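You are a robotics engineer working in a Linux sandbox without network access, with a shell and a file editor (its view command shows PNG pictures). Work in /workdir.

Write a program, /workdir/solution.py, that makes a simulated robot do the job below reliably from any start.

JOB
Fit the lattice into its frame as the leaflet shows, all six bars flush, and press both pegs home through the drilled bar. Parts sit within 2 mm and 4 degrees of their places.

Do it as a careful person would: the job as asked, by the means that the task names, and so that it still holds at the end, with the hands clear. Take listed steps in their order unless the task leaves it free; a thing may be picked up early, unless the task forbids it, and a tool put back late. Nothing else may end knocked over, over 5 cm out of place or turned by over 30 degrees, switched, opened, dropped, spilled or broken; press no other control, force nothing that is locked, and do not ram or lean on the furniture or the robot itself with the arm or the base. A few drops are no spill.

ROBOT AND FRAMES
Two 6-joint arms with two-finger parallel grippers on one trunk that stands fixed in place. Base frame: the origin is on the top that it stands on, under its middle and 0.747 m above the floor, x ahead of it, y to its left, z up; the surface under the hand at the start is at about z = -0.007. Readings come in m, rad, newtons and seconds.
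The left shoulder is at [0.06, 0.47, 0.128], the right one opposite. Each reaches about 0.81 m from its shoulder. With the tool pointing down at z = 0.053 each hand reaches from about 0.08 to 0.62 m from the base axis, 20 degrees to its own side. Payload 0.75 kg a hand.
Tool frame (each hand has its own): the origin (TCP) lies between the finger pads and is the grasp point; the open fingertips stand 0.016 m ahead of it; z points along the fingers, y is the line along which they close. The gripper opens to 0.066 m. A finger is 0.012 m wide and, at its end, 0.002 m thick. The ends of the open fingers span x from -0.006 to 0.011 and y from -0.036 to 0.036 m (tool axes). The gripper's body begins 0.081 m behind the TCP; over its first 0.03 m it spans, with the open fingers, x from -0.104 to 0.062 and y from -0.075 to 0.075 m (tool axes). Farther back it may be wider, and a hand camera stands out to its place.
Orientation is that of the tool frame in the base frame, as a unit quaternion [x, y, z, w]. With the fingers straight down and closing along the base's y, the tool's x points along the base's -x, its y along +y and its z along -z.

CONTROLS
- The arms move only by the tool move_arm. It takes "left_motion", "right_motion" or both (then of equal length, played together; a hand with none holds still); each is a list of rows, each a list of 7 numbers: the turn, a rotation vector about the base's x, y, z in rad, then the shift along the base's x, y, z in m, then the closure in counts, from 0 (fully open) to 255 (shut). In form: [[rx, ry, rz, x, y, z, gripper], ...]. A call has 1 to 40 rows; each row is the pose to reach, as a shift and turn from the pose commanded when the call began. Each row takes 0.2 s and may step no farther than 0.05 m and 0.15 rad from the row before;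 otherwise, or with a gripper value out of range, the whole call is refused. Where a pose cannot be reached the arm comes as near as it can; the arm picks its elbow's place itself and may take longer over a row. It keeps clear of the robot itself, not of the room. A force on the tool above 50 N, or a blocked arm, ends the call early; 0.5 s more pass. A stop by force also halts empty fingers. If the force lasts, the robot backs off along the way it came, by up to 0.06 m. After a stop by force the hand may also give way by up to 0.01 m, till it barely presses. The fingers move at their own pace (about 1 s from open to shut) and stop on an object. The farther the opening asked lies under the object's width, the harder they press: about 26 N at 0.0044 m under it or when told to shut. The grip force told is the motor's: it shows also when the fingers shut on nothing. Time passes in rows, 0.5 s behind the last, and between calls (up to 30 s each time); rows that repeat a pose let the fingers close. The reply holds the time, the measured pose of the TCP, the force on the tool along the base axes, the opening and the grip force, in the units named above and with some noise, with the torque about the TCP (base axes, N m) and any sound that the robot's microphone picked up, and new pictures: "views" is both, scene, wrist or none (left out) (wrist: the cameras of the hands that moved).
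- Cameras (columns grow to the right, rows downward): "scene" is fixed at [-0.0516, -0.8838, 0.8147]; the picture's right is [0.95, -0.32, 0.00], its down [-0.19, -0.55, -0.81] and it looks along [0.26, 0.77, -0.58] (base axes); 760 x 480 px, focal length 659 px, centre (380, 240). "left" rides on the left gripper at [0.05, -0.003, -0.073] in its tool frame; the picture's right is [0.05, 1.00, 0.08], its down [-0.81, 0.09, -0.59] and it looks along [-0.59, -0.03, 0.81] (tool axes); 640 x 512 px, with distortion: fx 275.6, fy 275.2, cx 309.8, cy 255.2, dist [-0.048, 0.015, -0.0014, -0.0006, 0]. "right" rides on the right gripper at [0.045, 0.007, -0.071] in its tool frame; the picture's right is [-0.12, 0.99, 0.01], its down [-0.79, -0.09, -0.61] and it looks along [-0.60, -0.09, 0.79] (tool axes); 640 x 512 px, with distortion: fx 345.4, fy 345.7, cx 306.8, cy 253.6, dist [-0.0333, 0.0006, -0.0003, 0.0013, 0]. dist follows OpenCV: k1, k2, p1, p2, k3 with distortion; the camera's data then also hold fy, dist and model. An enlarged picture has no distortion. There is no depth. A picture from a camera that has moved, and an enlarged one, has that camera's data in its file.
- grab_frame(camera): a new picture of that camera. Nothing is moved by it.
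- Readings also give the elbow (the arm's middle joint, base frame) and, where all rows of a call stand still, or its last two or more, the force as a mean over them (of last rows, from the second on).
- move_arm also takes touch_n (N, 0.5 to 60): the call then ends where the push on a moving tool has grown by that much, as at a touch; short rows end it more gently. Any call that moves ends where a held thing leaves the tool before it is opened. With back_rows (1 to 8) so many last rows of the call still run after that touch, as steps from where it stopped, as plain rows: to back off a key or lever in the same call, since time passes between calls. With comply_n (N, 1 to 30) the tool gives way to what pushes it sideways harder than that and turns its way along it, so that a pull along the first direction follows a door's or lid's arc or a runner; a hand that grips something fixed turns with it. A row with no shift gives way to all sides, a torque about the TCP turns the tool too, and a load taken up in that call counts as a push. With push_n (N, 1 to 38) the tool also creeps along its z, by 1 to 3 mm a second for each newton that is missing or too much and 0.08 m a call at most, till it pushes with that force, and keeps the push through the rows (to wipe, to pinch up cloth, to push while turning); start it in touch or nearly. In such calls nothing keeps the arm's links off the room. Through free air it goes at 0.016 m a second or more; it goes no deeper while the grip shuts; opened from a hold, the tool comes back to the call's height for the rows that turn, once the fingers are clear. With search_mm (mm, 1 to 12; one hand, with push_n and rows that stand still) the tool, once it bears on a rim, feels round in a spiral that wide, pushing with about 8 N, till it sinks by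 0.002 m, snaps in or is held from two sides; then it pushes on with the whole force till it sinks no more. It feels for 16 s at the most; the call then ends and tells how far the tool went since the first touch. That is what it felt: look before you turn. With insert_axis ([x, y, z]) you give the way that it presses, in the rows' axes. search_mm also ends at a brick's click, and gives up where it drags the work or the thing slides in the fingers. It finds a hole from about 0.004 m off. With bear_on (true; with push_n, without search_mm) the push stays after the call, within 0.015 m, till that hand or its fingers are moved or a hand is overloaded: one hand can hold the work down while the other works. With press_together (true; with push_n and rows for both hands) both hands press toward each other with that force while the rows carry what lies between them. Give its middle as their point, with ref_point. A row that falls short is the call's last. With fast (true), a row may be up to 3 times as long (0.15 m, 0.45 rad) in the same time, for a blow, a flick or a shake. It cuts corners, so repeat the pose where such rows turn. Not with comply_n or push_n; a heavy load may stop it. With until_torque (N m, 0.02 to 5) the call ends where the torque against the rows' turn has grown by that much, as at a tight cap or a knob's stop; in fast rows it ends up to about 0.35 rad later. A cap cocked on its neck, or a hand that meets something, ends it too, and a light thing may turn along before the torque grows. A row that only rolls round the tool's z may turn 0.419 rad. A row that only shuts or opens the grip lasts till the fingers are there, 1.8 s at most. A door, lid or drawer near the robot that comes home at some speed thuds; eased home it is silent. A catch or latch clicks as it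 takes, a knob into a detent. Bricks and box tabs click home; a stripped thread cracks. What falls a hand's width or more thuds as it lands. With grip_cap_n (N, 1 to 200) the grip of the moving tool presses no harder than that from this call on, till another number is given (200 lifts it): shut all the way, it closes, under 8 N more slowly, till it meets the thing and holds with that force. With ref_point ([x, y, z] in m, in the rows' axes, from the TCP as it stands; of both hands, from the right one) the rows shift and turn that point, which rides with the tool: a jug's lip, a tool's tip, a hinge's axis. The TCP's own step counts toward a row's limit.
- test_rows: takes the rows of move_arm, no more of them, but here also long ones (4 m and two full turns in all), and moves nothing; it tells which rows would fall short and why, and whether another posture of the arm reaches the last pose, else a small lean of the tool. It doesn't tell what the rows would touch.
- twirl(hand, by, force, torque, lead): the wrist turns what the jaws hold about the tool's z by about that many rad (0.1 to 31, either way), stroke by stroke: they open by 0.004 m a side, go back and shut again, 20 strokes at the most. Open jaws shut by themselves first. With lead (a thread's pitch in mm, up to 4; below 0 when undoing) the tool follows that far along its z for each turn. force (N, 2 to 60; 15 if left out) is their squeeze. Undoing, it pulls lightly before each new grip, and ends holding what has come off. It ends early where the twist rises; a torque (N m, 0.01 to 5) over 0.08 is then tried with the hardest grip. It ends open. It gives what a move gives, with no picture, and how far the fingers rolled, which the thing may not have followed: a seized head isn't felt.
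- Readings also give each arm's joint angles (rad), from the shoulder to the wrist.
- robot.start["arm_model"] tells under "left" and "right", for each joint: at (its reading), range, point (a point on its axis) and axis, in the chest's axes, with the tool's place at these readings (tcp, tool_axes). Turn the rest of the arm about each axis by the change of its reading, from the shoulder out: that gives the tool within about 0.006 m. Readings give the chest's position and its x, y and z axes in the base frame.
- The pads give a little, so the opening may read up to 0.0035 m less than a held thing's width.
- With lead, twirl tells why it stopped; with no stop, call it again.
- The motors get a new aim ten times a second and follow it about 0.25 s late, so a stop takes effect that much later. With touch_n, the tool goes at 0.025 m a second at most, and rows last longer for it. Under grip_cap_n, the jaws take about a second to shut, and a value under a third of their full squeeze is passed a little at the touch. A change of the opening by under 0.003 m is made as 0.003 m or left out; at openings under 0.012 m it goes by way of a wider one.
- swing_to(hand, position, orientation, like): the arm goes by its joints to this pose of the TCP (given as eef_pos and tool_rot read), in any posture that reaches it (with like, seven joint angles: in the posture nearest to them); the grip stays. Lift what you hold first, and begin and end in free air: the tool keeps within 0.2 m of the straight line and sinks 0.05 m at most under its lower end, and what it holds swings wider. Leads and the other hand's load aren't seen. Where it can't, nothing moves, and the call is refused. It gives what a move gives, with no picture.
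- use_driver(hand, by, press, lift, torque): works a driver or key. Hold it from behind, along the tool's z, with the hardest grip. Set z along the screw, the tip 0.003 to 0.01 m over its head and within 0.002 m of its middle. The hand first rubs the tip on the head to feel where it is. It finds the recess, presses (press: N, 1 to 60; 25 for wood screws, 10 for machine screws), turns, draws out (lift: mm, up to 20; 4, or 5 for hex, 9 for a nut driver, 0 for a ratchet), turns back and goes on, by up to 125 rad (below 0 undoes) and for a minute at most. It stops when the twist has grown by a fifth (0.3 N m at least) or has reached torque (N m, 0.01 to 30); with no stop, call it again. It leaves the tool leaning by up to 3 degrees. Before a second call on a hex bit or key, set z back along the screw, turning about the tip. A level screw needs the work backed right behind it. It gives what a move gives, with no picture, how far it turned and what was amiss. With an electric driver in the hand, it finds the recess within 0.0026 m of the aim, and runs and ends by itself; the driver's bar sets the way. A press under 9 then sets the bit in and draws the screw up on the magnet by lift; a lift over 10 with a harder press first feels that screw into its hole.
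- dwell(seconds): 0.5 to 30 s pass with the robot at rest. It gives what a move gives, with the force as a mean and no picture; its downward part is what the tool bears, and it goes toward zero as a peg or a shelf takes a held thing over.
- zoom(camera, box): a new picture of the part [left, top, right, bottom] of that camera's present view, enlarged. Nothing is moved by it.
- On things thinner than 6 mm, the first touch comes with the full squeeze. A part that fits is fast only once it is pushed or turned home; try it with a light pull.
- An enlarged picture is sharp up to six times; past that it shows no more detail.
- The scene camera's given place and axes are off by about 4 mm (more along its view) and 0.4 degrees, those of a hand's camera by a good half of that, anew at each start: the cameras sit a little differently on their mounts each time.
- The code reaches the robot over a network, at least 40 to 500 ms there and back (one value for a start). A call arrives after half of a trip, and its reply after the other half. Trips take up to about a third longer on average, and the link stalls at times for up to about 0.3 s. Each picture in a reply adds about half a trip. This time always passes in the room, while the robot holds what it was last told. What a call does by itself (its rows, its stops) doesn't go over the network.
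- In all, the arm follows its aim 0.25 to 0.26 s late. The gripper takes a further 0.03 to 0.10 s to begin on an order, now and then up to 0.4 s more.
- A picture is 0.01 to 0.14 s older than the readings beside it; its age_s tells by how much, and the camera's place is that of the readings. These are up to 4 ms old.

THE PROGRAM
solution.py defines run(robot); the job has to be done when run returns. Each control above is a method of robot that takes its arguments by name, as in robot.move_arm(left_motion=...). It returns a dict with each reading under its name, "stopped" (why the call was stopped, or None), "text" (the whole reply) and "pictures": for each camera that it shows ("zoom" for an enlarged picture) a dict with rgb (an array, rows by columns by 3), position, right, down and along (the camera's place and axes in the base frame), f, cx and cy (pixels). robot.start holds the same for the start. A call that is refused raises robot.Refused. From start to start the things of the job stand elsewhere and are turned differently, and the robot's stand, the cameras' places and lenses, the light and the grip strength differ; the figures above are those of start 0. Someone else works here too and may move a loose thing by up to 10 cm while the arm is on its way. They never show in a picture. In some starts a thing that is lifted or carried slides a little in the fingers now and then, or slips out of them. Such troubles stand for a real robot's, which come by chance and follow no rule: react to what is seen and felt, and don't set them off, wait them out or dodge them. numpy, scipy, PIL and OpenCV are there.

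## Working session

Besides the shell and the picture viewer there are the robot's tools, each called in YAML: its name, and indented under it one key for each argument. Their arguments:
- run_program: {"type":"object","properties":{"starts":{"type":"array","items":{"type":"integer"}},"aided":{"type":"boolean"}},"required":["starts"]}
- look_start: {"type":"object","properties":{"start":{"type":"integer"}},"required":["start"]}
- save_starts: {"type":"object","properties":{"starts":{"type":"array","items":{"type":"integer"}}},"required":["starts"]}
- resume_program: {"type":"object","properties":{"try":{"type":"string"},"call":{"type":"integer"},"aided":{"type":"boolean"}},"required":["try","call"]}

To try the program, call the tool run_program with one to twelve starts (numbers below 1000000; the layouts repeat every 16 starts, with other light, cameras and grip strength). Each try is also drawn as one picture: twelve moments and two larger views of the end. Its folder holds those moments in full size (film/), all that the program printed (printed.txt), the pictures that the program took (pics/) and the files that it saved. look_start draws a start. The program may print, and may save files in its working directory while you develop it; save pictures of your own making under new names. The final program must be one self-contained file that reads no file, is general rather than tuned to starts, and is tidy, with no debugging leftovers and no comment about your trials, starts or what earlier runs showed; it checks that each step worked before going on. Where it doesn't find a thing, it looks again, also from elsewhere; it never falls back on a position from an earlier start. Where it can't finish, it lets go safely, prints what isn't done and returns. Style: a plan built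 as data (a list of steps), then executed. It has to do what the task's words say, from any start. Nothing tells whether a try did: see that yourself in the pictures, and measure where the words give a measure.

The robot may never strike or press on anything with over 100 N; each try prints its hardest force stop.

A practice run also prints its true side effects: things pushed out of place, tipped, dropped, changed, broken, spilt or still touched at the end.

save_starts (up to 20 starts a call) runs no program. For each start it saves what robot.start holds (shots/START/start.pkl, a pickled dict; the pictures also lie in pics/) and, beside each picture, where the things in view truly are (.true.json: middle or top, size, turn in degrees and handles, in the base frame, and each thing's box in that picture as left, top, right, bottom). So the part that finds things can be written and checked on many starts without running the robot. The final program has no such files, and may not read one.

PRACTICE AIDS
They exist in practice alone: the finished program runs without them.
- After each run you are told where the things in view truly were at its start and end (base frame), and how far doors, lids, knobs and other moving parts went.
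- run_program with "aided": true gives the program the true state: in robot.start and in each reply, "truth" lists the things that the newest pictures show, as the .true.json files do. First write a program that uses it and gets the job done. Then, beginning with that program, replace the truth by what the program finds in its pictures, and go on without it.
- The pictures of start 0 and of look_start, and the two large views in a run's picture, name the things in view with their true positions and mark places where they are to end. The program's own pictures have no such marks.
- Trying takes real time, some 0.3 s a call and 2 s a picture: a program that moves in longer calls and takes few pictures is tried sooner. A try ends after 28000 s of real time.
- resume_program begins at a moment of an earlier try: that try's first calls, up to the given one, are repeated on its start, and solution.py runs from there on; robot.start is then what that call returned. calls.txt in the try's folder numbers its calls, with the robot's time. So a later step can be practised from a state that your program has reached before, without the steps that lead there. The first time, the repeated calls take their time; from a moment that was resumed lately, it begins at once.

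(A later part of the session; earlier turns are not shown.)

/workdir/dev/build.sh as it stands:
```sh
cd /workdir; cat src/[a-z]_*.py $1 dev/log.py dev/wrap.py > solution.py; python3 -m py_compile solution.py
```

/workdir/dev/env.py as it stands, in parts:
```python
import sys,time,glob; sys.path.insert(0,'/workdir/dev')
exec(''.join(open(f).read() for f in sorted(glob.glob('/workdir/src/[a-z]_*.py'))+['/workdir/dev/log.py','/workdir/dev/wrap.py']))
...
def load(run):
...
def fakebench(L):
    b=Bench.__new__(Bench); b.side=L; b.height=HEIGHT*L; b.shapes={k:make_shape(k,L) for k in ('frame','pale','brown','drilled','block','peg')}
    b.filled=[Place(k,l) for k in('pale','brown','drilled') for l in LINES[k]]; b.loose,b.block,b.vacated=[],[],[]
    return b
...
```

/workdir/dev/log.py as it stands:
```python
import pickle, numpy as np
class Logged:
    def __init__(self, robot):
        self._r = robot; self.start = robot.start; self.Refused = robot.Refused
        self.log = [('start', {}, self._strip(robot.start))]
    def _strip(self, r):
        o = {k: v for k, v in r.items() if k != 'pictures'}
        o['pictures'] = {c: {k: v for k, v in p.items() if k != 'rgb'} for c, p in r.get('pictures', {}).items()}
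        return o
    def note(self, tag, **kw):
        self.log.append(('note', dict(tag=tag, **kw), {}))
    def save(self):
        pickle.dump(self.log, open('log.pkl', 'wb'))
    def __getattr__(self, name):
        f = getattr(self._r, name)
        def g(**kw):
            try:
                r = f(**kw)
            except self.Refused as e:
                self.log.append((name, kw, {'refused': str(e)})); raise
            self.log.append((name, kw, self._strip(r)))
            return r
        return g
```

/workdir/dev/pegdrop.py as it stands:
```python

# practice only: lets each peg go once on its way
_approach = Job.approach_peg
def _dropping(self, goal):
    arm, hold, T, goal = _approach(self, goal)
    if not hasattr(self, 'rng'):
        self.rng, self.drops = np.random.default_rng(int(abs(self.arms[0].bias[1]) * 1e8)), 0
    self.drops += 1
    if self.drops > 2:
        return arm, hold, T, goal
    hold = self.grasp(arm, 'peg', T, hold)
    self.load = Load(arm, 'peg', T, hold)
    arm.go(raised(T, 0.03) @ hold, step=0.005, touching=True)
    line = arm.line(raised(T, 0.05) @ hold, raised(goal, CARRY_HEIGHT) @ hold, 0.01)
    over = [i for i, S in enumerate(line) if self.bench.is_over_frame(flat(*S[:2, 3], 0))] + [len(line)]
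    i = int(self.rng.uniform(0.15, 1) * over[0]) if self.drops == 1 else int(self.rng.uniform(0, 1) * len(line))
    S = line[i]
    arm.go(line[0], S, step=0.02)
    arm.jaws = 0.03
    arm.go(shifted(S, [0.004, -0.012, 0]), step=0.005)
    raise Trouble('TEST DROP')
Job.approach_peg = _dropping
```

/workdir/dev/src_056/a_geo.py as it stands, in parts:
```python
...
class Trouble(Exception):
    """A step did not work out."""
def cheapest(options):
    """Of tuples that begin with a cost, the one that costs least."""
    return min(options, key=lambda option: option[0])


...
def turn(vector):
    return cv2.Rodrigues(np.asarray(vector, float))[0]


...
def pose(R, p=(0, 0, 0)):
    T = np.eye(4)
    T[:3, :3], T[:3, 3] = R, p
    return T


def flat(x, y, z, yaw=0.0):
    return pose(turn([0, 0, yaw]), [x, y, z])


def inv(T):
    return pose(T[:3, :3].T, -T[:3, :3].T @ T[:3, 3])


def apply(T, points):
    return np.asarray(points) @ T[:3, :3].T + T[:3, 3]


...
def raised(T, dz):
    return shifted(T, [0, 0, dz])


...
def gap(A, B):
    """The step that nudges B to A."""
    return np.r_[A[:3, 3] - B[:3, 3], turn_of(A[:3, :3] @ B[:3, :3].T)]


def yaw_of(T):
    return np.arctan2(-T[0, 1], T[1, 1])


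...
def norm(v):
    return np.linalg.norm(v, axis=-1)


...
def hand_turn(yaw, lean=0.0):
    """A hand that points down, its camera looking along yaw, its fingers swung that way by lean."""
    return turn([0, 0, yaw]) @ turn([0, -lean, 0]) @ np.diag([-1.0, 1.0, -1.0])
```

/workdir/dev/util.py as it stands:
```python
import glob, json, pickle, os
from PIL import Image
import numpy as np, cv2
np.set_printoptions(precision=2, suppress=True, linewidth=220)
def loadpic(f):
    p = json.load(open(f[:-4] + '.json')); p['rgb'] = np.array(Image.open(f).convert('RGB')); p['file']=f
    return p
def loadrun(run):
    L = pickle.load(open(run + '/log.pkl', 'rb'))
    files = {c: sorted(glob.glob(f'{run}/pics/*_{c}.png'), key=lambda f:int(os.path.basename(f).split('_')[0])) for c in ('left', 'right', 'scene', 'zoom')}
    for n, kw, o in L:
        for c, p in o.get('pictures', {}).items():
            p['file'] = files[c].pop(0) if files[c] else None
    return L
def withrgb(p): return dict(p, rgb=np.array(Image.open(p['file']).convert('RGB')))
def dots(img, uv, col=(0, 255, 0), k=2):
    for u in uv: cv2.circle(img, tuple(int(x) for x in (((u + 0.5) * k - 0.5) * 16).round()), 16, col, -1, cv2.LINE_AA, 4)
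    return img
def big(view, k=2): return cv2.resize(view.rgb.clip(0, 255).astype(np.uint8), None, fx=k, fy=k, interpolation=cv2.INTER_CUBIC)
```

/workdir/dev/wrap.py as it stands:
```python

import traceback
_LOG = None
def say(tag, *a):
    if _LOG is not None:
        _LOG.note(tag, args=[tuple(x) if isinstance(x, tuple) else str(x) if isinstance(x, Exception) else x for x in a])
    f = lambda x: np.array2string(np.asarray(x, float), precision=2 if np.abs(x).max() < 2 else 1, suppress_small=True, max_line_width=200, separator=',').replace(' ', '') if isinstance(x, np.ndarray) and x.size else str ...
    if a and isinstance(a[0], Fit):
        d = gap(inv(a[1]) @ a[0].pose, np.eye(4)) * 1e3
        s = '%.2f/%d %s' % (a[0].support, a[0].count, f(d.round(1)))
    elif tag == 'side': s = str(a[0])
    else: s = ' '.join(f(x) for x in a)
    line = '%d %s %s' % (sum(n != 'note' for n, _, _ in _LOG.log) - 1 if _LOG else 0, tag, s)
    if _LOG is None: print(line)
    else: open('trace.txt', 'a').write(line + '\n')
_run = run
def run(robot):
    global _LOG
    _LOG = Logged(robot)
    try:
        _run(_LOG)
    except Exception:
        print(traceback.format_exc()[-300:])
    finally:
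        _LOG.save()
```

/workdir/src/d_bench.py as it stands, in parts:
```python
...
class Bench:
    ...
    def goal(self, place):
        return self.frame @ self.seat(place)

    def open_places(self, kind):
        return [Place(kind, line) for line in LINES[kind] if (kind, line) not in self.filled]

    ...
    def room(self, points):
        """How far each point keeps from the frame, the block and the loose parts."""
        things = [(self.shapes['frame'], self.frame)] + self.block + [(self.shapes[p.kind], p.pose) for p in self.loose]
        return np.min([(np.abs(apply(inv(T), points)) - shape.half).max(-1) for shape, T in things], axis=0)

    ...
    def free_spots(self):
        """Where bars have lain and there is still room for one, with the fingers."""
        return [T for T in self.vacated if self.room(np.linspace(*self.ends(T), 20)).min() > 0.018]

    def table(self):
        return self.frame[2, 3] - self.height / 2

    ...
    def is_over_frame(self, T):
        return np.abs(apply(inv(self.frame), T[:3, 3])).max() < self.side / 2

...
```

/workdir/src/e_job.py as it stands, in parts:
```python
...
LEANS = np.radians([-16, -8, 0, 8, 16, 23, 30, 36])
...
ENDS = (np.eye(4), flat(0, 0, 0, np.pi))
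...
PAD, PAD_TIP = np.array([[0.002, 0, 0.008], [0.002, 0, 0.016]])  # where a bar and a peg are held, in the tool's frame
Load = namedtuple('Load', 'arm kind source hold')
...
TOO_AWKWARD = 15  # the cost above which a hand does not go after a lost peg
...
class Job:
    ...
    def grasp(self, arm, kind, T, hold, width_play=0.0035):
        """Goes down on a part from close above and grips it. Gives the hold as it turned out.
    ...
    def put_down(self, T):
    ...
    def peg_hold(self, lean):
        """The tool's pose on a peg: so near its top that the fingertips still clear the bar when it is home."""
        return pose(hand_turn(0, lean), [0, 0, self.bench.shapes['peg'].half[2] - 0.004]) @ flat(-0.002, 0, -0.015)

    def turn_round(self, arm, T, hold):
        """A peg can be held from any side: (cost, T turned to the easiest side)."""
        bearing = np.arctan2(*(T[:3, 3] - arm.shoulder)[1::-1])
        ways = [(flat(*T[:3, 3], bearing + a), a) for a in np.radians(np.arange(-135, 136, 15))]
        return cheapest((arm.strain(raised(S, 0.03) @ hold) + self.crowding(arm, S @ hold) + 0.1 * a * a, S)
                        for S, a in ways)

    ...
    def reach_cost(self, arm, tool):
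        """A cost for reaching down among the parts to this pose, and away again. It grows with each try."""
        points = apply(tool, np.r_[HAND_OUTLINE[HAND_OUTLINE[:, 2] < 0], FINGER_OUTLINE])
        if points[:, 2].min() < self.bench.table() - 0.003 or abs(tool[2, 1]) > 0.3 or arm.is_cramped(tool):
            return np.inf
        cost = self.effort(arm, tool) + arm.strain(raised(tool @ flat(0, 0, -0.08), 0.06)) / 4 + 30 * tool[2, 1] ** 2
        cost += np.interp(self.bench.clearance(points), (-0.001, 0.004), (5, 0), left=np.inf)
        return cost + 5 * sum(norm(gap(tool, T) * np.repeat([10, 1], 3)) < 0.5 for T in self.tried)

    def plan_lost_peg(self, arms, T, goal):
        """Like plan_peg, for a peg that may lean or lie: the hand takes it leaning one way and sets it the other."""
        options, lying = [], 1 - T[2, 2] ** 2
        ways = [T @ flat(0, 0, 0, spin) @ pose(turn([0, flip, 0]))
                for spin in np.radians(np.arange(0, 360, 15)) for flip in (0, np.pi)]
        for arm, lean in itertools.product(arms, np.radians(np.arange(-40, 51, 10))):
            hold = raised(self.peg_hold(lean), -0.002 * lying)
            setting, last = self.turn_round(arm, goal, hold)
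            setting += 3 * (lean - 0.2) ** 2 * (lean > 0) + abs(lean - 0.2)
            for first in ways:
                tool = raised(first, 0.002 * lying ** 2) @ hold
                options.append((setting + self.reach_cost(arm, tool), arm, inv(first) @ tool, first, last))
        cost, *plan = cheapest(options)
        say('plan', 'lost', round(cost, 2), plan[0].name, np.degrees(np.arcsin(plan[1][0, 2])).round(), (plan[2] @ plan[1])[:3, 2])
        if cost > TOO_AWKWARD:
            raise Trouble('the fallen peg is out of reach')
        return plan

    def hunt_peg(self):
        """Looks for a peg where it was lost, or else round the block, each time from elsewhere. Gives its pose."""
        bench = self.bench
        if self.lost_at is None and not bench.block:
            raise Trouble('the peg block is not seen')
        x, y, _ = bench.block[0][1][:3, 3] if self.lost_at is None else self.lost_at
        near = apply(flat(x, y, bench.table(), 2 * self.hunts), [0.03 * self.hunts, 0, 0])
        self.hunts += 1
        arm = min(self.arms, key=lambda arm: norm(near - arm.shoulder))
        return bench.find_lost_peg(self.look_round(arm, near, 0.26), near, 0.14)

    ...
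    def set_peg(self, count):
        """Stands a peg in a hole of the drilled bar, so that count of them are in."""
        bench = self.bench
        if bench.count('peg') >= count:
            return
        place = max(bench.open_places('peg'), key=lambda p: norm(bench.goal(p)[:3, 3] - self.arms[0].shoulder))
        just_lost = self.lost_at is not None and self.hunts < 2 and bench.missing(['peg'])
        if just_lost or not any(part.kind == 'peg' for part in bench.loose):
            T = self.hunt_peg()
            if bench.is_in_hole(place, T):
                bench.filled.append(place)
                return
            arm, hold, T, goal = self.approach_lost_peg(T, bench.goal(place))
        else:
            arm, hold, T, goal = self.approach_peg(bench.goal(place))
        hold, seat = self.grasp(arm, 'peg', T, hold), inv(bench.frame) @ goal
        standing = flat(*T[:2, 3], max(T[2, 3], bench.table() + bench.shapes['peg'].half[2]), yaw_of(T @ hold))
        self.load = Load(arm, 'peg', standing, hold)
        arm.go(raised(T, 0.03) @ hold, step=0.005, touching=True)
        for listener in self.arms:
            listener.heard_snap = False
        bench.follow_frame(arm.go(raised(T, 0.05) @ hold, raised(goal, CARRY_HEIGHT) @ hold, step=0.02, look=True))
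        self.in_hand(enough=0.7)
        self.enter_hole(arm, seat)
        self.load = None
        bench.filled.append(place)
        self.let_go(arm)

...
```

```bash
cd /workdir && python3 - <<'E'
import glob,re
for f in sorted(glob.glob('runs/05[3-6]*/trace.txt')):
    L=open(f).read().splitlines()
    for i,l in enumerate(L):
        if re.match(r'\d+ width ',l):
            pl=[x for x in L[:i] if ' plan ' in x][-1]
            if 'lost' in pl:
                lo=[x for x in L[:i] if re.match(r'\d+ lost',x)][-1].split()
                if float(lo[-1])>30: print(f[5:-10],pl.split(' ',3)[3][:16],lo[-1],L[i-1][:24],l[4:],'|',L[i+1][4:60] if 'TROU' in L[i+1] else L[i+2][4:60])
E
```

```text
054_start0 1.74 left 40.0 [ 89.0 183 grasp [-1.6,0.8,-0.1 width 6.0 | held 0.98/55 [-1.4,-0.4,0.6,10.2,12.1,0.]
054_start0 1.96 left -40.0  41.0 250 grasp [-0.8,-0.2,1.5 width 6.0 | held 0.93/52 [0.9,-0.,0.1,19.1,-25.,0.]
054_start10 1.73 left 40.0 [ 90.0 162 grasp [1.2,1.3,0.9,- width 6.1 | held 0.82/45 [0.3,1.1,-1.3,23.3,-9.5,-0.]
054_start12 5.09 left 50.0 [ 89.0 177 grasp [-16.4,5.2,67. width 0.0 | TROUBLE the hand has no proper grip on the peg
054_start12 4.05 left 50.0 [ 90.0 207 grasp [-13.4,11.8,69 width 0.0 | TROUBLE the hand has no proper grip on the peg
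054_start12 5.42 left 40.0 [ 90.0 237 grasp [-12.6,6.,86.4 width 0.0 | TROUBLE the hand has no proper grip on the peg
054_start12 4.04 left 30.0 [ 79.0 264 grasp [-11.7,11.3,83 width 0.0 | TROUBLE the hand has no proper grip on the peg
054_start12 3.47 left 40.0 [ 85.0 291 grasp [-13.1,14.6,80 width 0.0 | TROUBLE the hand has no proper grip on the peg
054_start12 5.11 left 40.0 [ 89.0 318 grasp [-13.,6.6,88., width 0.0 | TROUBLE the hand has no proper grip on the peg
054_start13 2.8 left 50.0 [0 87.0 159 grasp [1.7,0.4,-0.,- width 6.4 | held 0.91/51 [-0.8,0.4,0.9,3.8,3.2,-0.]
054_start13 13.18 right 40.0 88.0 225 grasp [10.9,6.2,16.9 width 0.0 | TROUBLE the hand has no proper grip on the peg
054_start13 15.58 right 40.0 93.0 281 grasp [-6.,10.6,16., width 0.0 | TROUBLE the hand has no proper grip on the peg
054_start13 17.47 right 40.0 85.0 312 grasp [-1.5,11.3,15. width 0.0 | TROUBLE the hand has no proper grip on the peg
054_start13 20.18 right 40.0 87.0 366 grasp [7.3,5.6,19.,2 width 0.0 | TROUBLE the hand has no proper grip on the peg
054_start14 1.61 left 40.0 [ 88.0 160 grasp [1.,-1.6,1.2,- width 5.9 | TROUBLE the left arm stopped: stopped in row 3 (left han
054_start14 1.62 left 40.0 [ 88.0 190 grasp [-0.63,0.12,1. width 6.6 | held 0.95/53 [0.,0.1,-0.7,11.7,-4.6,0.]
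054_start14 7.95 left 50.0 [ 88.0 251 grasp [12.3,-5.8,19. width 0.0 | TROUBLE the hand has no proper grip on the peg
054_start14 6.04 left 50.0 [ 91.0 281 grasp [12.4,-4.8,20. width 0.0 | TROUBLE the hand has no proper grip on the peg
054_start14 4.74 left 50.0 [ 88.0 311 grasp [10.4,-4.3,19. width 0.0 | TROUBLE the hand has no proper grip on the peg
054_start14 12.91 left 50.0  90.0 341 grasp [12.8,-3.6,20. width 0.0 | TROUBLE the hand has no proper grip on the peg
054_start2 4.76 left 50.0 [ 91.0 161 grasp [-6.8,16.8,68. width 0.0 | TROUBLE the hand has no proper grip on the peg
054_start2 4.56 left 50.0 [ 91.0 193 grasp [-7.6,15.9,61. width 0.0 | TROUBLE the hand has no proper grip on the peg
054_start2 4.94 left 50.0 [ 92.0 225 grasp [-9.2,16.1,65. width 0.0 | TROUBLE the hand has no proper grip on the peg
054_start2 4.07 left 40.0 [ 81.0 257 grasp [-8.7,15.4,64. width 0.0 | TROUBLE the hand has no proper grip on the peg
054_start2 4.55 left 50.0 [ 89.0 289 grasp [-6.1,16.8,61. width 0.0 | TROUBLE the hand has no proper grip on the peg
054_start2 5.39 left 50.0 [ 91.0 321 grasp [-7.1,17.2,61. width 0.0 | TROUBLE the hand has no proper grip on the peg
054_start3 3.73 left -40.0  89.0 175 grasp [-0.5,-1.18,-0 width 6.8 | held 0.79/44 [-0.8,0.,1.,-11.3,-10.7,0.]
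054_start4 14.16 right 50.0 89.0 259 grasp [-9.7,8.6,20.2 width 0.0 | TROUBLE the hand has no proper grip on the peg
054_start5 1.94 left 40.0 [ 89.0 162 grasp [8.1,7.1,6.3,1 width 0.0 | TROUBLE the hand has no proper grip on the peg
054_start5 1.52 left 40.0 [ 91.0 193 grasp [6.9,3.8,5.5,- width 0.0 | TROUBLE the hand has no proper grip on the peg
054_start5 1.52 left 40.0 [ 90.0 224 grasp [4.9,4.7,3.8,4 width 0.0 | TROUBLE the hand has no proper grip on the peg
054_start5 4.79 right -40.0 88.0 253 grasp [-1.67,1.74,0. width 6.5 | held 0.89/50 [-0.3,0.6,0.2,11.9,-18.5,-0.]
054_start6 6.26 left 50.0 [ 89.0 175 grasp [0.1,0.2,0.2,- width 0.0 | TROUBLE the hand has no proper grip on the peg
054_start6 5.2 left 50.0 [0 90.0 206 grasp [1.4,-0.3,0.5, width 0.0 | TROUBLE the hand has no proper grip on the peg
054_start6 11.61 left 50.0  90.0 236 grasp [-0.1,-0.7,1.2 width 5.5 | held 0.95/53 [-1.,-0.3,0.3,6.7,2.5,0.]
054_start8 4.51 left 50.0 [ 87.0 153 grasp [-0.3,-1.26,-1 width 6.7 | held 0.91/51 [-2.2,-0.1,-0.3,4.5,9.3,-0.]
054_start8 4.66 left 50.0 [ 97.0 208 grasp [-0.,0.4,-0.8, width 0.0 | TROUBLE the hand has no proper grip on the peg
054_start8 5.19 left -40.0  94.0 237 grasp [-1.3,-1.3,-0. width 6.7 | held 0.70/38 [-0.5,1.1,-0.4,-1.8,14.2,-0.]
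054_start9 2.34 left 40.0 [ 90.0 177 grasp [3.8,-21.9,13. width 0.0 | TROUBLE the hand has no proper grip on the peg
054_start9 2.6 left -40.0 [ 90.0 206 grasp [0.2,-2.,-0.7, width 6.5 | held 0.84/47 [0.1,0.4,-0.7,20.1,-3.5,0.]
054_start9 4.2 left 50.0 [0 91.0 269 grasp [-3.5,-8.9,17. width 0.0 | TROUBLE the hand has no proper grip on the peg
054_start9 13.93 left 50.0  87.0 299 grasp [-0.4,-8.5,18. width 0.0 | TROUBLE the hand has no proper grip on the peg
055_start0 1.59 left -30.0  89.0 245 grasp [-0.33,-1.77,1 width 6.2 | held 0.98/55 [0.2,0.2,0.6,10.2,-26.7,0.2]
055_start11 3.21 left 50.0 [ 89.0 173 grasp [1.5,-1.7,1.1, width 6.5 | held 0.93/52 [2.,0.2,0.1,-7.6,-14.8,-0.]
055_start11 3.67 left 50.0 [ 91.0 241 grasp [-0.5,0.4,-1.6 width 6.7 | held 0.92/46 [0.4,0.4,-1.2,-4.6,-1.,-0.]
055_start12 2.45 left 50.0 [ 89.0 158 grasp [1.2,-0.2,0.1, width 6.6 | held 0.93/52 [1.1,0.4,-1.5,9.5,-3.3,0.]
055_start12 4.78 left 50.0 [ 90.0 216 grasp [1.6,-0.7,1.,1 width 6.2 | held 0.98/55 [1.,0.2,-1.1,6.7,-2.3,0.]
055_start13 2.77 left 50.0 [ 88.0 159 grasp [1.1,-0.4,1.1, width 6.2 | held 0.95/53 [1.3,0.3,-1.2,-3.1,-5.9,0.]
055_start13 1.65 left 40.0 [ 83.0 216 grasp [0.7,-0.3,-0., width 6.2 | held 0.86/48 [-0.1,0.5,0.6,-2.8,2.8,0.]
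055_start14 2.63 left -40.0  90.0 158 grasp [1.,-0.2,0.3,1 width 6.6 | held 0.75/40 [-0.1,0.1,-0.5,-8.,4.6,-0.]
055_start14 36.71 left 50.0  90.0 256 grasp [4.,1.7,3.7,-4 width 0.0 | TROUBLE the hand has no proper grip on the peg
055_start15 4.58 left 50.0 [ 90.0 161 grasp [-0.2,-1.1,2.4 width 0.0 | TROUBLE the hand has no proper grip on the peg
055_start15 4.59 left 50.0 [ 90.0 189 grasp [1.8,-1.9,0.8, width 6.2 | held 0.86/48 [-0.6,-0.6,0.2,-2.1,0.4,-0.]
055_start2 1.59 right -40.0 89.0 159 grasp [-4.3,3.8,6.4, width 0.0 | TROUBLE the hand has no proper grip on the peg
055_start2 4.46 left -40.0  88.0 188 grasp [1.2,0.4,0.2,- width 6.8 | held 0.91/51 [0.,0.1,-0.9,5.7,16.4,0.]
055_start2 11.56 left -40.0 90.0 244 grasp [-1.2,0.8,1.1, width 6.8 | held 0.93/52 [-0.1,0.1,-0.,-1.2,-3.2,-0.]
055_start3 2.49 left 50.0 [ 90.0 178 grasp [-0.1,-1.2,0.6 width 6.8 | held 0.91/51 [-0.2,-0.4,0.3,-19.3,0.3,0.]
055_start4 1.82 right -30.0 89.0 228 grasp [2.3,0.3,1.4,1 width 6.2 | held 0.94/50 [-0.3,-0.5,-0.7,-4.9,2.1,-0.]
055_start5 23.46 left 50.0  88.0 159 grasp [0.7,-4.7,7.7, width 0.0 | TROUBLE the hand has no proper grip on the peg
055_start5 4.01 left 30.0 [ 77.0 187 grasp [1.,-1.7,0.3,- width 0.0 | TROUBLE the hand has no proper grip on the peg
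055_start5 3.67 left 50.0 [ 89.0 283 grasp [1.5,1.2,0.7,3 width 6.5 | held 0.88/49 [-2.3,-0.,1.3,8.1,7.1,-0.]
055_start7 2.44 left 50.0 [ 93.0 179 grasp [0.6,1.1,-0.4, width 6.8 | held 0.95/53 [-0.8,0.1,0.2,15.2,-0.8,-0.]
055_start7 2.03 left -40.0  86.0 254 grasp [-22.8,-6.6,24 width 0.0 | TROUBLE the hand has no proper grip on the peg
055_start7 2.08 left -40.0  88.0 285 grasp [-23.7,-6.2,22 width 0.0 | TROUBLE the hand has no proper grip on the peg
055_start7 2.04 left -40.0  92.0 316 grasp [-23.5,-6.9,23 width 0.0 | TROUBLE the hand has no proper grip on the peg
055_start9 2.5 left -40.0 [ 90.0 158 grasp [0.1,-0.3,0.2, width 6.5 | held 0.79/44 [-0.2,0.7,-0.3,37.7,12.8,0.1]
055_start9 25.57 left 50.0  91.0 244 grasp [0.8,-0.5,1.9, width 5.8 | held 0.98/55 [1.1,-0.3,-0.5,0.2,-2.3,0.]
056_start1 6.89 left -40.0  90.0 262 grasp [0.6,0.2,0.2,- width 7.0 | held 0.85/46 [-0.3,-0.7,0.,-6.6,-11.,-0.]
056_start10 3.86 left -40.0  94.0 168 grasp [-1.1,-1.4,0.6 width 6.8 | held 0.75/42 [0.2,-0.1,-0.5,-14.5,17.1,-0.]
056_start14 4.74 left 50.0 [ 89.0 210 grasp [-0.1,0.4,-0.3 width 6.6 | held 0.91/51 [0.8,-0.6,-1.3,-3.5,-7.4,0.]
056_start3 5.66 left 50.0 [ 91.0 174 grasp [-0.12,-0.31,1 width 6.1 | TROUBLE the left arm stopped: stopped in row 3 (left han
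056_start3 6.79 left 50.0 [ 91.0 271 grasp [0.5,-1.6,1.7, width 0.0 | TROUBLE the hand has no proper grip on the peg
056_start3 11.66 left 50.0  91.0 318 grasp [2.2,-2.1,2.1, width 5.9 | TROUBLE the left arm stopped: stopped in row 3 (left han
056_start4 2.53 left 50.0 [ 89.0 179 grasp [0.8,-0.8,1.2, width 6.0 | held 0.91/51 [-1.2,-0.3,-0.7,-17.1,1.7,0.]
056_start5 2.55 left 50.0 [ 89.0 175 grasp [-0.,-0.6,0.4, width 6.5 | held 1.00/54 [-0.9,-0.3,0.9,0.9,3.1,-0.]
```

```bash
cd /workdir && cat dev/t43.py | head -50; cat > /tmp/e3.py <<'E'
import sys; sys.path.insert(0,'/workdir/dev'); from ed import *
cut(J,'    def plan_lost_peg(self','    def hunt_peg(self','''    def plan_fallen_peg(self, arm, T, goal):
        """Like plan_peg, for a peg that may lean or lie: the hand takes it leaning one way and sets it the other."""
        options, lying = [], 1 - T[2, 2] ** 2
        ways = [T @ flat(0, 0, 0, spin) @ pose(turn([0, flip, 0]))
                for spin in np.radians(np.arange(0, 360, 15)) for flip in (0, np.pi)]
        for lean in np.radians(np.arange(-40, 51, 10)):
            hold = raised(self.peg_hold(lean), -0.002 * lying)
            tools = [raised(first, 0.001 * lying ** 2) @ hold for first in ways]
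            taking, tool, first = cheapest((self.reach_cost(arm, S), S, first) for S, first in zip(tools, ways))
            setting, last = self.turn_round(arm, goal, hold) if taking < np.inf else (0, goal)
            cost = taking + setting + 3 * (lean - 0.2) ** 2 * (lean > 0) + abs(lean - 0.2)
            options.append((cost, arm, inv(first) @ tool, first, last))
        return cheapest(options)

    def plan_peg_shift(self, arm, T, goal):
        """Like plan_peg, but takes a lying peg by its middle, only to lay it where it is easy to take by an end."""
        bench, lying = self.bench, pose(turn([0, np.pi / 2, 0]))
        radius, _, half = bench.shapes['peg'].half
        spots = [flat(*apply(S, [x, 0, 0])[:2], bench.table() + radius, yaw) for S in bench.free_spots()
                 for x in (-0.07, 0.07) for yaw in np.radians([0, 60, 120]) if S[1, 3] * arm.sign > 0]
        later, spot = cheapest([(self.plan_fallen_peg(arm, S @ lying, goal)[0], S) for S in spots] or [(np.inf, T)])
        options = []
        for lean, a, b in itertools.product(LEANS, ENDS, ENDS):
            hold = pose(hand_turn(0, lean)) @ flat(*-PAD_TIP)
            first = flat(*T[:3, 3], np.arctan2(T[1, 2], T[0, 2])) @ a
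            last = raised(spot, half * abs(T[2, 2])) @ b
            tilt = pose(turn([0, a[0, 0] * np.arccos(T[2, 2]), 0]))
            cost = self.reach_cost(arm, first @ hold) + self.reach_cost(arm, last @ hold) + abs(lean) + later + 2
            options.append((cost, arm, inv(tilt) @ hold, first @ tilt, last @ tilt))
        return cheapest(options)

    def plan_lost_peg(self, arms, T, goal):
        """Arm, hold, pose and goal for a lost peg. The goal is a spot on the table if the peg lies awkwardly."""
        options = [self.plan_fallen_peg(arm, T, goal) for arm in arms]
        if cheapest(options)[0] > 5 and abs(T[2, 2]) < 0.8:
            options += [self.plan_peg_shift(arm, T, goal) for arm in arms]
        cost, *plan = cheapest(options)
        say('plan', 'lost', round(cost, 2), plan[0].name, np.degrees(np.arcsin(plan[1][0, 2])).round(), (plan[2] @ plan[1])[:3, 2], [round(o[0], 1) for o in options], plan[3][:3, 3])
        if cost > TOO_AWKWARD:
            raise Trouble('the fallen peg is out of reach')
        return plan

''')
sub(J,"self.bench.table() - 0.003 or abs(tool[2, 1])","self.bench.table() - 0.004 or abs(tool[2, 1])")
sub(J,"""        hold, seat = self.grasp(arm, 'peg', T, hold), inv(bench.frame) @ goal
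""","""        hold, seat = self.grasp(arm, 'peg', T, hold), inv(bench.frame) @ goal
        if not bench.is_over_frame(goal):
            spot = flat(*goal[:3, 3], yaw_of(goal))
            self.load = Load(arm, 'peg', spot, inv(spot) @ goal @ hold)
            self.put_down(spot)
            raise Trouble('the peg had to be laid in the open first')
""")
E
python3 /tmp/e3.py
```

```text
from env import *
import env
env.say=lambda *a:None; say=env.say
rng=np.random.default_rng(0)
for s in (2,12,3,9,13,0):
    job,V=load(f'runs/054_start{s}')
    b=job.bench=fakebench(job.L); 
    fr=[n for v in V for n in v.notes if n['tag']=='frame']; bl=[n for v in V for n in v.notes if n['tag']=='block']
    b.frame=fr[10]['args'][0][0]; B=bl[0]['args'][0][0]; b.block=[(b.shapes['block'],B)]
    ok=[]
    for i in range(14):
        pl=b.open_places('peg')[i%2]; g=b.goal(pl)
        while True:
            p=B[:3,3]+(g[:3,3]-B[:3,3])*rng.uniform(0,0.7)+rng.normal(0,0.03,3); p[2]=b.table()+0.0038
            T=flat(*p,rng.uniform(0,6.3))@pose(turn([0,np.pi/2,0]))
            if b.room(apply(T,np.outer([-1,0,1],[0,0,0.017])))>0.004: break
        try: pl=job.plan_lost_peg(job.arms,T,g); ok.append(1)
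        except Trouble: ok.append(0)
    print(s,B[:2,3].round(2),ok)
```

```bash
cd /workdir && cat > dev/t44.py <<'E'
from env import *
import env
out=[]
env.say=lambda *a:out.append(a); say=env.say
rng=np.random.default_rng(0)
for s in map(int,sys.argv[1:]):
    job,V=load(f'runs/054_start{s}')
    b=job.bench=fakebench(job.L); 
    fr=[n for v in V for n in v.notes if n['tag']=='frame']; bl=[n for v in V for n in v.notes if n['tag']=='block']
    b.frame=fr[10]['args'][0][0]; B=bl[0]['args'][0][0]; b.block=[(b.shapes['block'],B)]
    for n in [n for v in V for n in v.notes if n['tag']=='bar']:
        S=n['args'][0][0]
        if S[2,3]<0.03 and all(norm(gap(S,U)[:3])>0.02 for U in b.vacated): b.vacated.append(S)
    ok=[]; t=time.time()
    for i in range(8):
        pl=b.open_places('peg')[i%2]; g=b.goal(pl)
        while True:
            p=B[:3,3]+(g[:3,3]-B[:3,3])*rng.uniform(0,0.7)+rng.normal(0,0.03,3); p[2]=b.table()+0.0038
            T=flat(*p,rng.uniform(0,6.3))@pose(turn([0,np.pi/2,0]))
            if b.room(apply(T,np.outer([-1,0,1],[0,0,0.017]))).min()>0.004: break
        try: pl=job.plan_lost_peg(job.arms,T,g)
        except Trouble: pass
        ok.append('/'.join('%.0f'%min(out[-1][6][k:k+2]) for k in range(0,len(out[-1][6]),2)))
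    print(s,len(b.free_spots()),B[:2,3].round(2),ok,round(time.time()-t))
E
for g in "2 12" "3 9" "13 0" "6 8"; do python3 dev/t44.py $g & done; wait
```

```text
6 6 [0.32 0.47] ['inf/4', 'inf/18', '46/4', '13/23', '12/4', '10/5', '22/4', '126/25'] 77
8 6 [0.48 0.22] ['6/8', '3', '3', '2', '2', '3', '8/inf', '3'] 5
3 7 [0.33 0.33] ['inf/4', 'inf/4', 'inf/4', '2', '8/5', '2', 'inf/4', 'inf/5'] 84
9 7 [0.35 0.44] ['inf/21', '5/4', '10/10', '70/5', 'inf/16', 'inf/12', '3', '5'] 15bash: 19041 Killed                     python3 dev/t44.py $g
```

```bash
cd /workdir && sh dev/build.sh dev/pegdrop.py
```

```text
(no output)
```

run_program:
  starts: [1,2,3,6,8,9,13,14]
  aided: true

```text
start 1: the program ran to its end; ended at 878 s after 313 calls; force stops 0; side effects: none; picture: runs/059_start1/film.png
truly, at the start (base frame, m): lattice frame middle [0.248, 0.004, 0.002], turned -95.0 degrees; pale lattice bar middle [0.29, 0.164, 0.002], turned 1.0 degrees; pale lattice bar middle [0.284, 0.236, 0.002], turned 10.0 degrees; pale lattice bar middle [0.214, -0.246, 0.002], turned -171.0 degrees; brown lattice bar middle [0.234, -0.19, 0.002], turned 7.0 degrees; drilled lattice bar middle [0.441, 0.405, 0.002], turned -171.0 degrees; brown lattice bar middle [0.288, -0.322, 0.002], turned -11.0 degrees; dark peg middle [0.384, 0.331, 0.018], turned 115.0 degrees; dark peg middle [0.424, 0.34, 0.018], turned -25.0 degrees; lattice leaflet middle [0.571, -0.005, 0.128], turned -91.0 degrees; peg block middle [0.404, 0.336, 0.0], turned 13.0 degrees; brass spacer middle [0.356, -0.392, 0.002], turned -143.0 degrees; brass spacer middle [0.239, -0.385, 0.002], turned -35.0 degrees
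truly, at the end (base frame, m): lattice frame middle [0.246, 0.005, 0.002], turned -96.0 degrees; pale lattice bar middle [0.245, 0.005, 0.002], turned -6.0 degrees; pale lattice bar middle [0.251, 0.061, 0.002], turned -6.0 degrees; pale lattice bar middle [0.239, -0.05, 0.002], turned 174.0 degrees; brown lattice bar middle [0.19, 0.011, 0.002], turned 84.0 degrees; drilled lattice bar middle [0.245, 0.006, 0.002], turned 84.0 degrees; brown lattice bar middle [0.301, -0.001, 0.002], turned 84.0 degrees; dark peg middle [0.234, -0.107, 0.01], turned 158.0 degrees; dark peg middle [0.258, 0.118, 0.01], turned 135.0 degrees; brass spacer middle [0.239, -0.385, 0.002], turned -35.0 degrees; brass spacer middle [0.356, -0.392, 0.002], turned -143.0 degrees; peg block middle [0.404, 0.336, 0.0], turned 13.0 degrees; short rail blank middle [0.206, -0.618, 0.002], turned -117.0 degrees; red wedge middle [0.305, 0.661, 0.019], turned -135.0 degrees; guide bar middle [0.409, -0.618, -0.002], turned -99.0 degrees; dowel block middle [0.091, 0.675, 0.001], turned 25.0 degrees
Trying to fit the third pale bar: the right arm stopped: stopped in row 4 (right hand): the held thing left the tool; the commanded pose is now the measured one
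Trying to set the first peg: TEST DROP
Trying to set the second peg: TEST DROP
Trying to set the second peg: the peg had to be laid in the open first
All steps are done.

start 2: the program ran to its end; ended at 647 s after 240 calls; force stops 0; side effects: none; picture: runs/059_start2/film.png
truly, at the start (base frame, m): lattice frame middle [0.251, 0.013, 0.008], turned -72.0 degrees; pale lattice bar middle [0.22, 0.18, 0.008], turned 18.0 degrees; pale lattice bar middle [0.412, -0.248, 0.008], turned -175.0 degrees; pale lattice bar middle [0.31, -0.179, 0.008], turned 9.0 degrees; brown lattice bar middle [0.203, 0.233, 0.008], turned 22.0 degrees; drilled lattice bar middle [0.301, -0.131, 0.008], turned 14.0 degrees; brown lattice bar middle [0.065, 0.272, 0.008], turned -176.0 degrees; dark peg middle [0.206, 0.359, 0.024], turned -152.0 degrees; dark peg middle [0.246, 0.363, 0.024], turned -109.0 degrees; lattice leaflet middle [0.552, 0.051, 0.136], turned -77.0 degrees; peg block middle [0.226, 0.361, 0.006], turned 6.0 degrees; brass spacer middle [0.297, -0.304, 0.007], turned -90.0 degrees; red wedge middle [0.116, 0.617, 0.023], turned -73.0 degrees; brass spacer middle [0.389, -0.32, 0.007], turned -124.0 degrees
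truly, at the end (base frame, m): lattice frame middle [0.249, 0.009, 0.008], turned -72.0 degrees; pale lattice bar middle [0.233, 0.061, 0.008], turned 17.0 degrees; pale lattice bar middle [0.266, -0.043, 0.008], turned -163.0 degrees; pale lattice bar middle [0.249, 0.009, 0.008], turned 17.0 degrees; brown lattice bar middle [0.197, -0.008, 0.008], turned -73.0 degrees; drilled lattice bar middle [0.249, 0.009, 0.008], turned 108.0 degrees; brown lattice bar middle [0.302, 0.025, 0.008], turned 108.0 degrees; dark peg middle [0.282, -0.097, 0.015], turned -5.0 degrees; dark peg middle [0.216, 0.114, 0.016], turned -112.0 degrees; peg block middle [0.224, 0.362, 0.006], turned 6.0 degrees; brass spacer middle [0.297, -0.304, 0.007], turned -90.0 degrees; short rail blank middle [0.263, -0.595, 0.008], turned -95.0 degrees; brass spacer middle [0.389, -0.32, 0.007], turned -124.0 degrees; red wedge middle [0.116, 0.617, 0.023], turned -73.0 degrees; guide bar middle [0.476, -0.517, 0.004], turned -78.0 degrees; drill jig leaflet middle [0.677, -0.487, 0.136], turned -76.0 degrees
Trying to set the first peg: TEST DROP
Trying to set the second peg: TEST DROP
All steps are done.

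start 3: the program ran to its end; ended at 1064 s after 376 calls; force stops 0; side effects: none; picture: runs/059_start3/film.png
truly, at the start (base frame, m): lattice frame middle [0.317, -0.006, 0.007], turned -77.0 degrees; pale lattice bar middle [0.28, -0.187, 0.007], turned -166.0 degrees; pale lattice bar middle [0.418, -0.249, 0.007], turned 13.0 degrees; pale lattice bar middle [0.298, 0.222, 0.007], turned -164.0 degrees; brown lattice bar middle [0.291, 0.157, 0.007], turned -162.0 degrees; drilled lattice bar middle [0.154, 0.241, 0.007], turned -174.0 degrees; brown lattice bar middle [0.46, -0.197, 0.007], turned 10.0 degrees; dark peg middle [0.298, 0.322, 0.023], turned 45.0 degrees; dark peg middle [0.337, 0.338, 0.023], turned 135.0 degrees; brass spacer middle [0.379, -0.327, 0.006], turned -83.0 degrees; brass spacer middle [0.445, -0.322, 0.006], turned -108.0 degrees; peg block middle [0.317, 0.33, 0.005], turned 22.0 degrees; lattice leaflet middle [0.585, 0.108, 0.133], turned -79.0 degrees
truly, at the end (base frame, m): lattice frame middle [0.315, 0.0, 0.007], turned -77.0 degrees; pale lattice bar middle [0.315, 0.0, 0.007], turned -167.0 degrees; pale lattice bar middle [0.329, -0.056, 0.007], turned 13.0 degrees; pale lattice bar middle [0.302, 0.055, 0.007], turned -167.0 degrees; brown lattice bar middle [0.371, 0.013, 0.007], turned 103.0 degrees; drilled lattice bar middle [0.316, 0.0, 0.007], turned 103.0 degrees; brown lattice bar middle [0.26, -0.014, 0.007], turned 103.0 degrees; dark peg middle [0.289, 0.112, 0.015], turned -42.0 degrees; dark peg middle [0.342, -0.112, 0.014], turned 7.0 degrees; peg block middle [0.317, 0.332, 0.005], turned 22.0 degrees; brass spacer middle [0.379, -0.327, 0.006], turned -83.0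 degrees; short rail blank middle [0.283, -0.619, 0.007], turned -88.0 degrees; red wedge middle [0.219, 0.654, 0.022], turned -87.0 degrees; brass spacer middle [0.445, -0.322, 0.006], turned -108.0 degrees; dowel block middle [0.017, 0.62, 0.006], turned 8.0 degrees; guide bar middle [0.582, -0.586, 0.003], turned -73.0 degrees
Trying to set the first peg: TEST DROP
Trying to set the first peg: the left arm stopped: stopped in row 3 (left hand): the held thing left the tool; the commanded pose is now the measured one
Trying to set the first peg: the hand has no proper grip on the peg
Trying to set the first peg: the hand has no proper grip on the peg
Trying to set the first peg: the peg had to be laid in the open first
Trying to set the second peg: TEST DROP
All steps are done.

start 6: the program ran to its end; ended at 878 s after 270 calls; force stops 0; side effects: none; picture: runs/059_start6/film.png
truly, at the start (base frame, m): lattice frame middle [0.234, 0.168, 0.003], turned -176.0 degrees; pale lattice bar middle [0.319, 0.313, 0.003], turned 4.0 degrees; pale lattice bar middle [0.257, 0.59, 0.003], turned 20.0 degrees; pale lattice bar middle [0.277, -0.05, 0.003], turned 176.0 degrees; brown lattice bar middle [0.321, -0.124, 0.003], turned 8.0 degrees; drilled lattice bar middle [0.287, -0.183, 0.003], turned -180.0 degrees; brown lattice bar middle [0.349, 0.379, 0.003], turned 4.0 degrees; dark peg middle [0.298, 0.467, 0.018], turned 22.0 degrees; dark peg middle [0.335, 0.47, 0.018], turned 69.0 degrees; guide bar middle [0.48, -0.445, 0.001], turned -88.0 degrees; short rail blank middle [0.264, -0.393, 0.003], turned -90.0 degrees; bush block middle [0.408, -0.663, 0.003], turned 7.0 degrees; brass spacer middle [0.345, -0.267, 0.004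], turned -131.0 degrees; drill jig leaflet middle [0.659, -0.402, 0.128], turned -82.0 degrees; brass spacer middle [0.41, -0.245, 0.004], turned -46.0 degrees; peg block middle [0.317, 0.469, 0.002], turned 4.0 degrees
truly, at the end (base frame, m): lattice frame middle [0.238, 0.161, 0.003], turned -177.0 degrees; pale lattice bar middle [0.238, 0.161, 0.003], turned -87.0 degrees; pale lattice bar middle [0.288, 0.164, 0.003], turned -87.0 degrees; pale lattice bar middle [0.188, 0.158, 0.003], turned 93.0 degrees; brown lattice bar middle [0.241, 0.111, 0.003], turned 3.0 degrees; drilled lattice bar middle [0.239, 0.161, 0.003], turned -177.0 degrees; brown lattice bar middle [0.235, 0.211, 0.003], turned 3.0 degrees; dark peg middle [0.339, 0.167, 0.01], turned 102.0 degrees; dark peg middle [0.138, 0.155, 0.019], turned 19.0 degrees; short rail blank middle [0.264, -0.393, 0.003], turned -90.0 degrees; peg block middle [0.313, 0.472, 0.002], turned 4.0 degrees; brass spacer middle [0.345, -0.267, 0.004], turned -131.0 degrees; guide bar middle [0.48, -0.445, 0.001], turned -88.0 degrees; brass spacer middle [0.41, -0.245, 0.004], turned -46.0 degrees; bush block middle [0.408, -0.663, 0.003], turned 7.0 degrees; red wedge middle [0.18, 0.744, 0.018], turned -75.0 degrees
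Trying to set the first peg: TEST DROP
Trying to set the first peg: the peg had to be laid in the open first
Trying to set the second peg: TEST DROP
All steps are done.

start 8: the program ran to its end; ended at 1294 s after 426 calls; force stops 0; side effects: none; picture: runs/059_start8/film.png
truly, at the start (base frame, m): lattice frame middle [0.299, -0.107, 0.009], turned -107.0 degrees; pale lattice bar middle [0.331, 0.063, 0.009], turned -3.0 degrees; pale lattice bar middle [0.255, 0.251, 0.009], turned 149.0 degrees; pale lattice bar middle [0.354, -0.444, 0.009], turned 163.0 degrees; brown lattice bar middle [0.302, -0.303, 0.009], turned 167.0 degrees; drilled lattice bar middle [0.407, 0.112, 0.009], turned 175.0 degrees; brown lattice bar middle [0.249, -0.333, 0.009], turned -9.0 degrees; lattice leaflet middle [0.584, -0.208, 0.128], turned -97.0 degrees; peg block middle [0.474, 0.223, 0.008], turned -12.0 degrees; brass spacer middle [0.277, -0.512, 0.009], turned -142.0 degrees; brass spacer middle [0.223, -0.5, 0.009], turned -84.0 degrees
truly, at the end (base frame, m): lattice frame middle [0.294, -0.1, 0.009], turned -106.0 degrees; pale lattice bar middle [0.294, -0.1, 0.009], turned -16.0 degrees; pale lattice bar middle [0.31, -0.047, 0.009], turned 164.0 degrees; pale lattice bar middle [0.278, -0.153, 0.009], turned 164.0 degrees; brown lattice bar middle [0.241, -0.084, 0.009], turned -106.0 degrees; drilled lattice bar middle [0.294, -0.1, 0.009], turned 74.0 degrees; brown lattice bar middle [0.347, -0.116, 0.009], turned 74.0 degrees; dark peg middle [0.325, 0.007, 0.017], turned -31.0 degrees; dark peg middle [0.262, -0.207, 0.017], turned -132.0 degrees; red wedge middle [0.309, 0.532, 0.026], turned -43.0 degrees;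 brass spacer middle [0.277, -0.512, 0.009], turned -142.0 degrees; brass spacer middle [0.223, -0.5, 0.009], turned -84.0 degrees; dowel block middle [0.258, 0.6, 0.008], turned 16.0 degrees; short rail blank middle [0.155, -0.643, 0.009], turned -108.0 degrees; guide bar middle [0.364, -0.725, 0.006], turned -89.0 degrees; peg block middle [0.472, 0.224, 0.008], turned -12.0 degrees
Trying to set the first peg: TEST DROP
Trying to set the first peg: the hand has no proper grip on the peg
Trying to set the first peg: the peg had to be laid in the open first
Trying to set the second peg: TEST DROP
Trying to set the second peg: the peg had to be laid in the open first
Trying to set the second peg: the peg had to be laid in the open first
Trying to set the second peg: the peg had to be laid in the open first
All steps are done.

start 9: the program ran to its end; ended at 828 s after 296 calls; force stops 0; side effects: none; picture: runs/059_start9/film.png
truly, at the start (base frame, m): lattice frame middle [0.301, 0.058, 0.005], turned -76.0 degrees; pale lattice bar middle [0.281, 0.204, 0.005], turned 10.0 degrees; pale lattice bar middle [0.372, -0.266, 0.005], turned -166.0 degrees; pale lattice bar middle [0.246, 0.307, 0.005], turned 7.0 degrees; brown lattice bar middle [0.257, -0.132, 0.005], turned 22.0 degrees; drilled lattice bar middle [0.326, 0.27, 0.005], turned -163.0 degrees; brown lattice bar middle [0.319, -0.189, 0.005], turned -162.0 degrees; dark peg middle [0.336, 0.433, 0.02], turned 35.0 degrees; dark peg middle [0.371, 0.45, 0.02], turned 148.0 degrees; lattice leaflet middle [0.554, 0.067, 0.124], turned -74.0 degrees; brass spacer middle [0.3, -0.386, 0.005], turned -48.0 degrees; brass spacer middle [0.434, -0.349, 0.005], turned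 -40.0 degrees; peg block middle [0.353, 0.442, 0.003], turned 26.0 degrees
truly, at the end (base frame, m): lattice frame middle [0.299, 0.055, 0.005], turned -77.0 degrees; pale lattice bar middle [0.299, 0.056, 0.005], turned 13.0 degrees; pale lattice bar middle [0.311, 0.004, 0.005], turned -167.0 degrees; pale lattice bar middle [0.287, 0.107, 0.005], turned 13.0 degrees; brown lattice bar middle [0.35, 0.067, 0.005], turned 103.0 degrees; drilled lattice bar middle [0.299, 0.056, 0.005], turned 103.0 degrees; brown lattice bar middle [0.247, 0.043, 0.005], turned -77.0 degrees; dark peg middle [0.323, -0.048, 0.012], turned 23.0 degrees; dark peg middle [0.275, 0.16, 0.012], turned 138.0 degrees; brass spacer middle [0.3, -0.386, 0.005], turned -48.0 degrees; peg block middle [0.352, 0.441, 0.003], turned 26.0 degrees; short rail blank middle [0.29, -0.546, 0.005], turned -73.0 degrees; brass spacer middle [0.434, -0.349, 0.005], turned -40.0 degrees; guide bar middle [0.532, -0.495, 0.001], turned -89.0 degrees; bush block middle [0.468, -0.75, 0.004], turned 12.0 degrees
Trying to set the first peg: TEST DROP
Trying to set the second peg: TEST DROP
Trying to set the second peg: the peg had to be laid in the open first
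All steps are done.

start 13: the program ran to its end; ended at 773 s after 266 calls; force stops 0; side effects: none; picture: runs/059_start13/film.png
truly, at the start (base frame, m): lattice frame middle [0.344, -0.08, 0.003], turned -98.0 degrees; pale lattice bar middle [0.353, 0.131, 0.003], turned 178.0 degrees; pale lattice bar middle [0.378, -0.255, 0.003], turned 178.0 degrees; pale lattice bar middle [0.372, 0.167, 0.003], turned -2.0 degrees; brown lattice bar middle [0.342, 0.079, 0.003], turned -5.0 degrees; drilled lattice bar middle [0.28, -0.391, 0.003], turned 167.0 degrees; brown lattice bar middle [0.227, -0.31, 0.003], turned 3.0 degrees; dark peg middle [0.302, 0.256, 0.018], turned 55.0 degrees; dark peg middle [0.336, 0.233, 0.018], turned 121.0 degrees; peg block middle [0.319, 0.245, 0.001], turned -33.0 degrees; lattice leaflet middle [0.633, -0.138, 0.132], turned -96.0 degrees; brass spacer middle [0.279, -0.438, 0.002], turned -56.0 degrees; brass spacer middle [0.363, -0.459, 0.002], turned -145.0 degrees
truly, at the end (base frame, m): lattice frame middle [0.345, -0.077, 0.003], turned -98.0 degrees; pale lattice bar middle [0.345, -0.077, 0.003], turned 172.0 degrees; pale lattice bar middle [0.338, -0.131, 0.003], turned 172.0 degrees; pale lattice bar middle [0.353, -0.023, 0.003], turned -8.0 degrees; brown lattice bar middle [0.291, -0.069, 0.003], turned -98.0 degrees; drilled lattice bar middle [0.345, -0.077, 0.003], turned -98.0 degrees; brown lattice bar middle [0.399, -0.084, 0.003], turned 82.0 degrees; dark peg middle [0.36, 0.033, 0.01], turned -53.0 degrees; brass spacer middle [0.279, -0.438, 0.002], turned -56.0 degrees; trial dowel middle [0.302, 0.541, 0.019], turned -107.0 degrees; trial dowel middle [0.267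, 0.551, 0.019], turned -107.0 degrees; trial dowel middle [0.232, 0.562, 0.019], turned -107.0 degrees; brass spacer middle [0.363, -0.459, 0.002], turned -145.0 degrees; trial dowel middle [0.312, 0.576, 0.019], turned -107.0 degrees; trial dowel middle [0.277, 0.586, 0.019], turned -107.0 degrees; dowel block middle [0.272, 0.569, 0.002], turned -17.0 degrees
Trying to fit the first pale bar: the pale bar is not where it was
Trying to set the first peg: TEST DROP
Trying to set the second peg: TEST DROP
All steps are done.

start 14: the program ran to its end; ended at 797 s after 278 calls; force stops 0; side effects: none; picture: runs/059_start14/film.png
truly, at the start (base frame, m): lattice frame middle [0.205, 0.001, 0.007], turned 6.0 degrees; pale lattice bar middle [0.309, 0.179, 0.007], turned 1.0 degrees; pale lattice bar middle [0.328, 0.239, 0.007], turned 11.0 degrees; pale lattice bar middle [0.291, -0.293, 0.007], turned -162.0 degrees; brown lattice bar middle [0.282, 0.305, 0.007], turned 12.0 degrees; drilled lattice bar middle [0.341, -0.153, 0.007], turned 7.0 degrees; brown lattice bar middle [0.204, -0.218, 0.007], turned 14.0 degrees; dark peg middle [0.268, 0.381, 0.023], turned 40.0 degrees; dark peg middle [0.31, 0.378, 0.023], turned 102.0 degrees; guide bar middle [0.49, -0.556, 0.002], turned -95.0 degrees; brass spacer middle [0.336, -0.345, 0.007], turned -74.0 degrees; short rail blank middle [0.293, -0.585, 0.006], turned -90.0 degrees; brass spacer middle [0.274, -0.348, 0.007], turned -93.0 degrees; drill jig leaflet middle [0.648, -0.542, 0.127], turned -84.0 degrees; peg block middle [0.289, 0.38, 0.005], turned -4.0 degrees; bush block middle [0.388, -0.793, 0.006], turned 6.0 degrees
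truly, at the end (base frame, m): lattice frame middle [0.206, 0.004, 0.007], turned 6.0 degrees; pale lattice bar middle [0.206, 0.004, 0.007], turned -84.0 degrees; pale lattice bar middle [0.262, 0.01, 0.007], turned -84.0 degrees; pale lattice bar middle [0.149, -0.002, 0.007], turned -84.0 degrees; brown lattice bar middle [0.2, 0.06, 0.007], turned 6.0 degrees; drilled lattice bar middle [0.205, 0.004, 0.007], turned 6.0 degrees; brown lattice bar middle [0.212, -0.052, 0.007], turned 6.0 degrees; dark peg middle [0.319, 0.016, 0.014], turned -106.0 degrees; dark peg middle [0.092, -0.008, 0.015], turned 127.0 degrees; peg block middle [0.284, 0.378, 0.005], turned -6.0 degrees; brass spacer middle [0.274, -0.348, 0.007], turned -93.0 degrees; brass spacer middle [0.336, -0.345, 0.007], turned -74.0 degrees; short rail blank middle [0.293, -0.585, 0.006], turned -90.0 degrees; guide bar middle [0.49, -0.556, 0.002], turned -95.0 degrees; drill jig leaflet middle [0.648, -0.542, 0.127], turned -84.0 degrees; bush block middle [0.388, -0.793, 0.006], turned 6.0 degrees
Trying to set the first peg: TEST DROP
Trying to set the first peg: the peg had to be laid in the open first
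Trying to set the second peg: TEST DROP
All steps are done.
```

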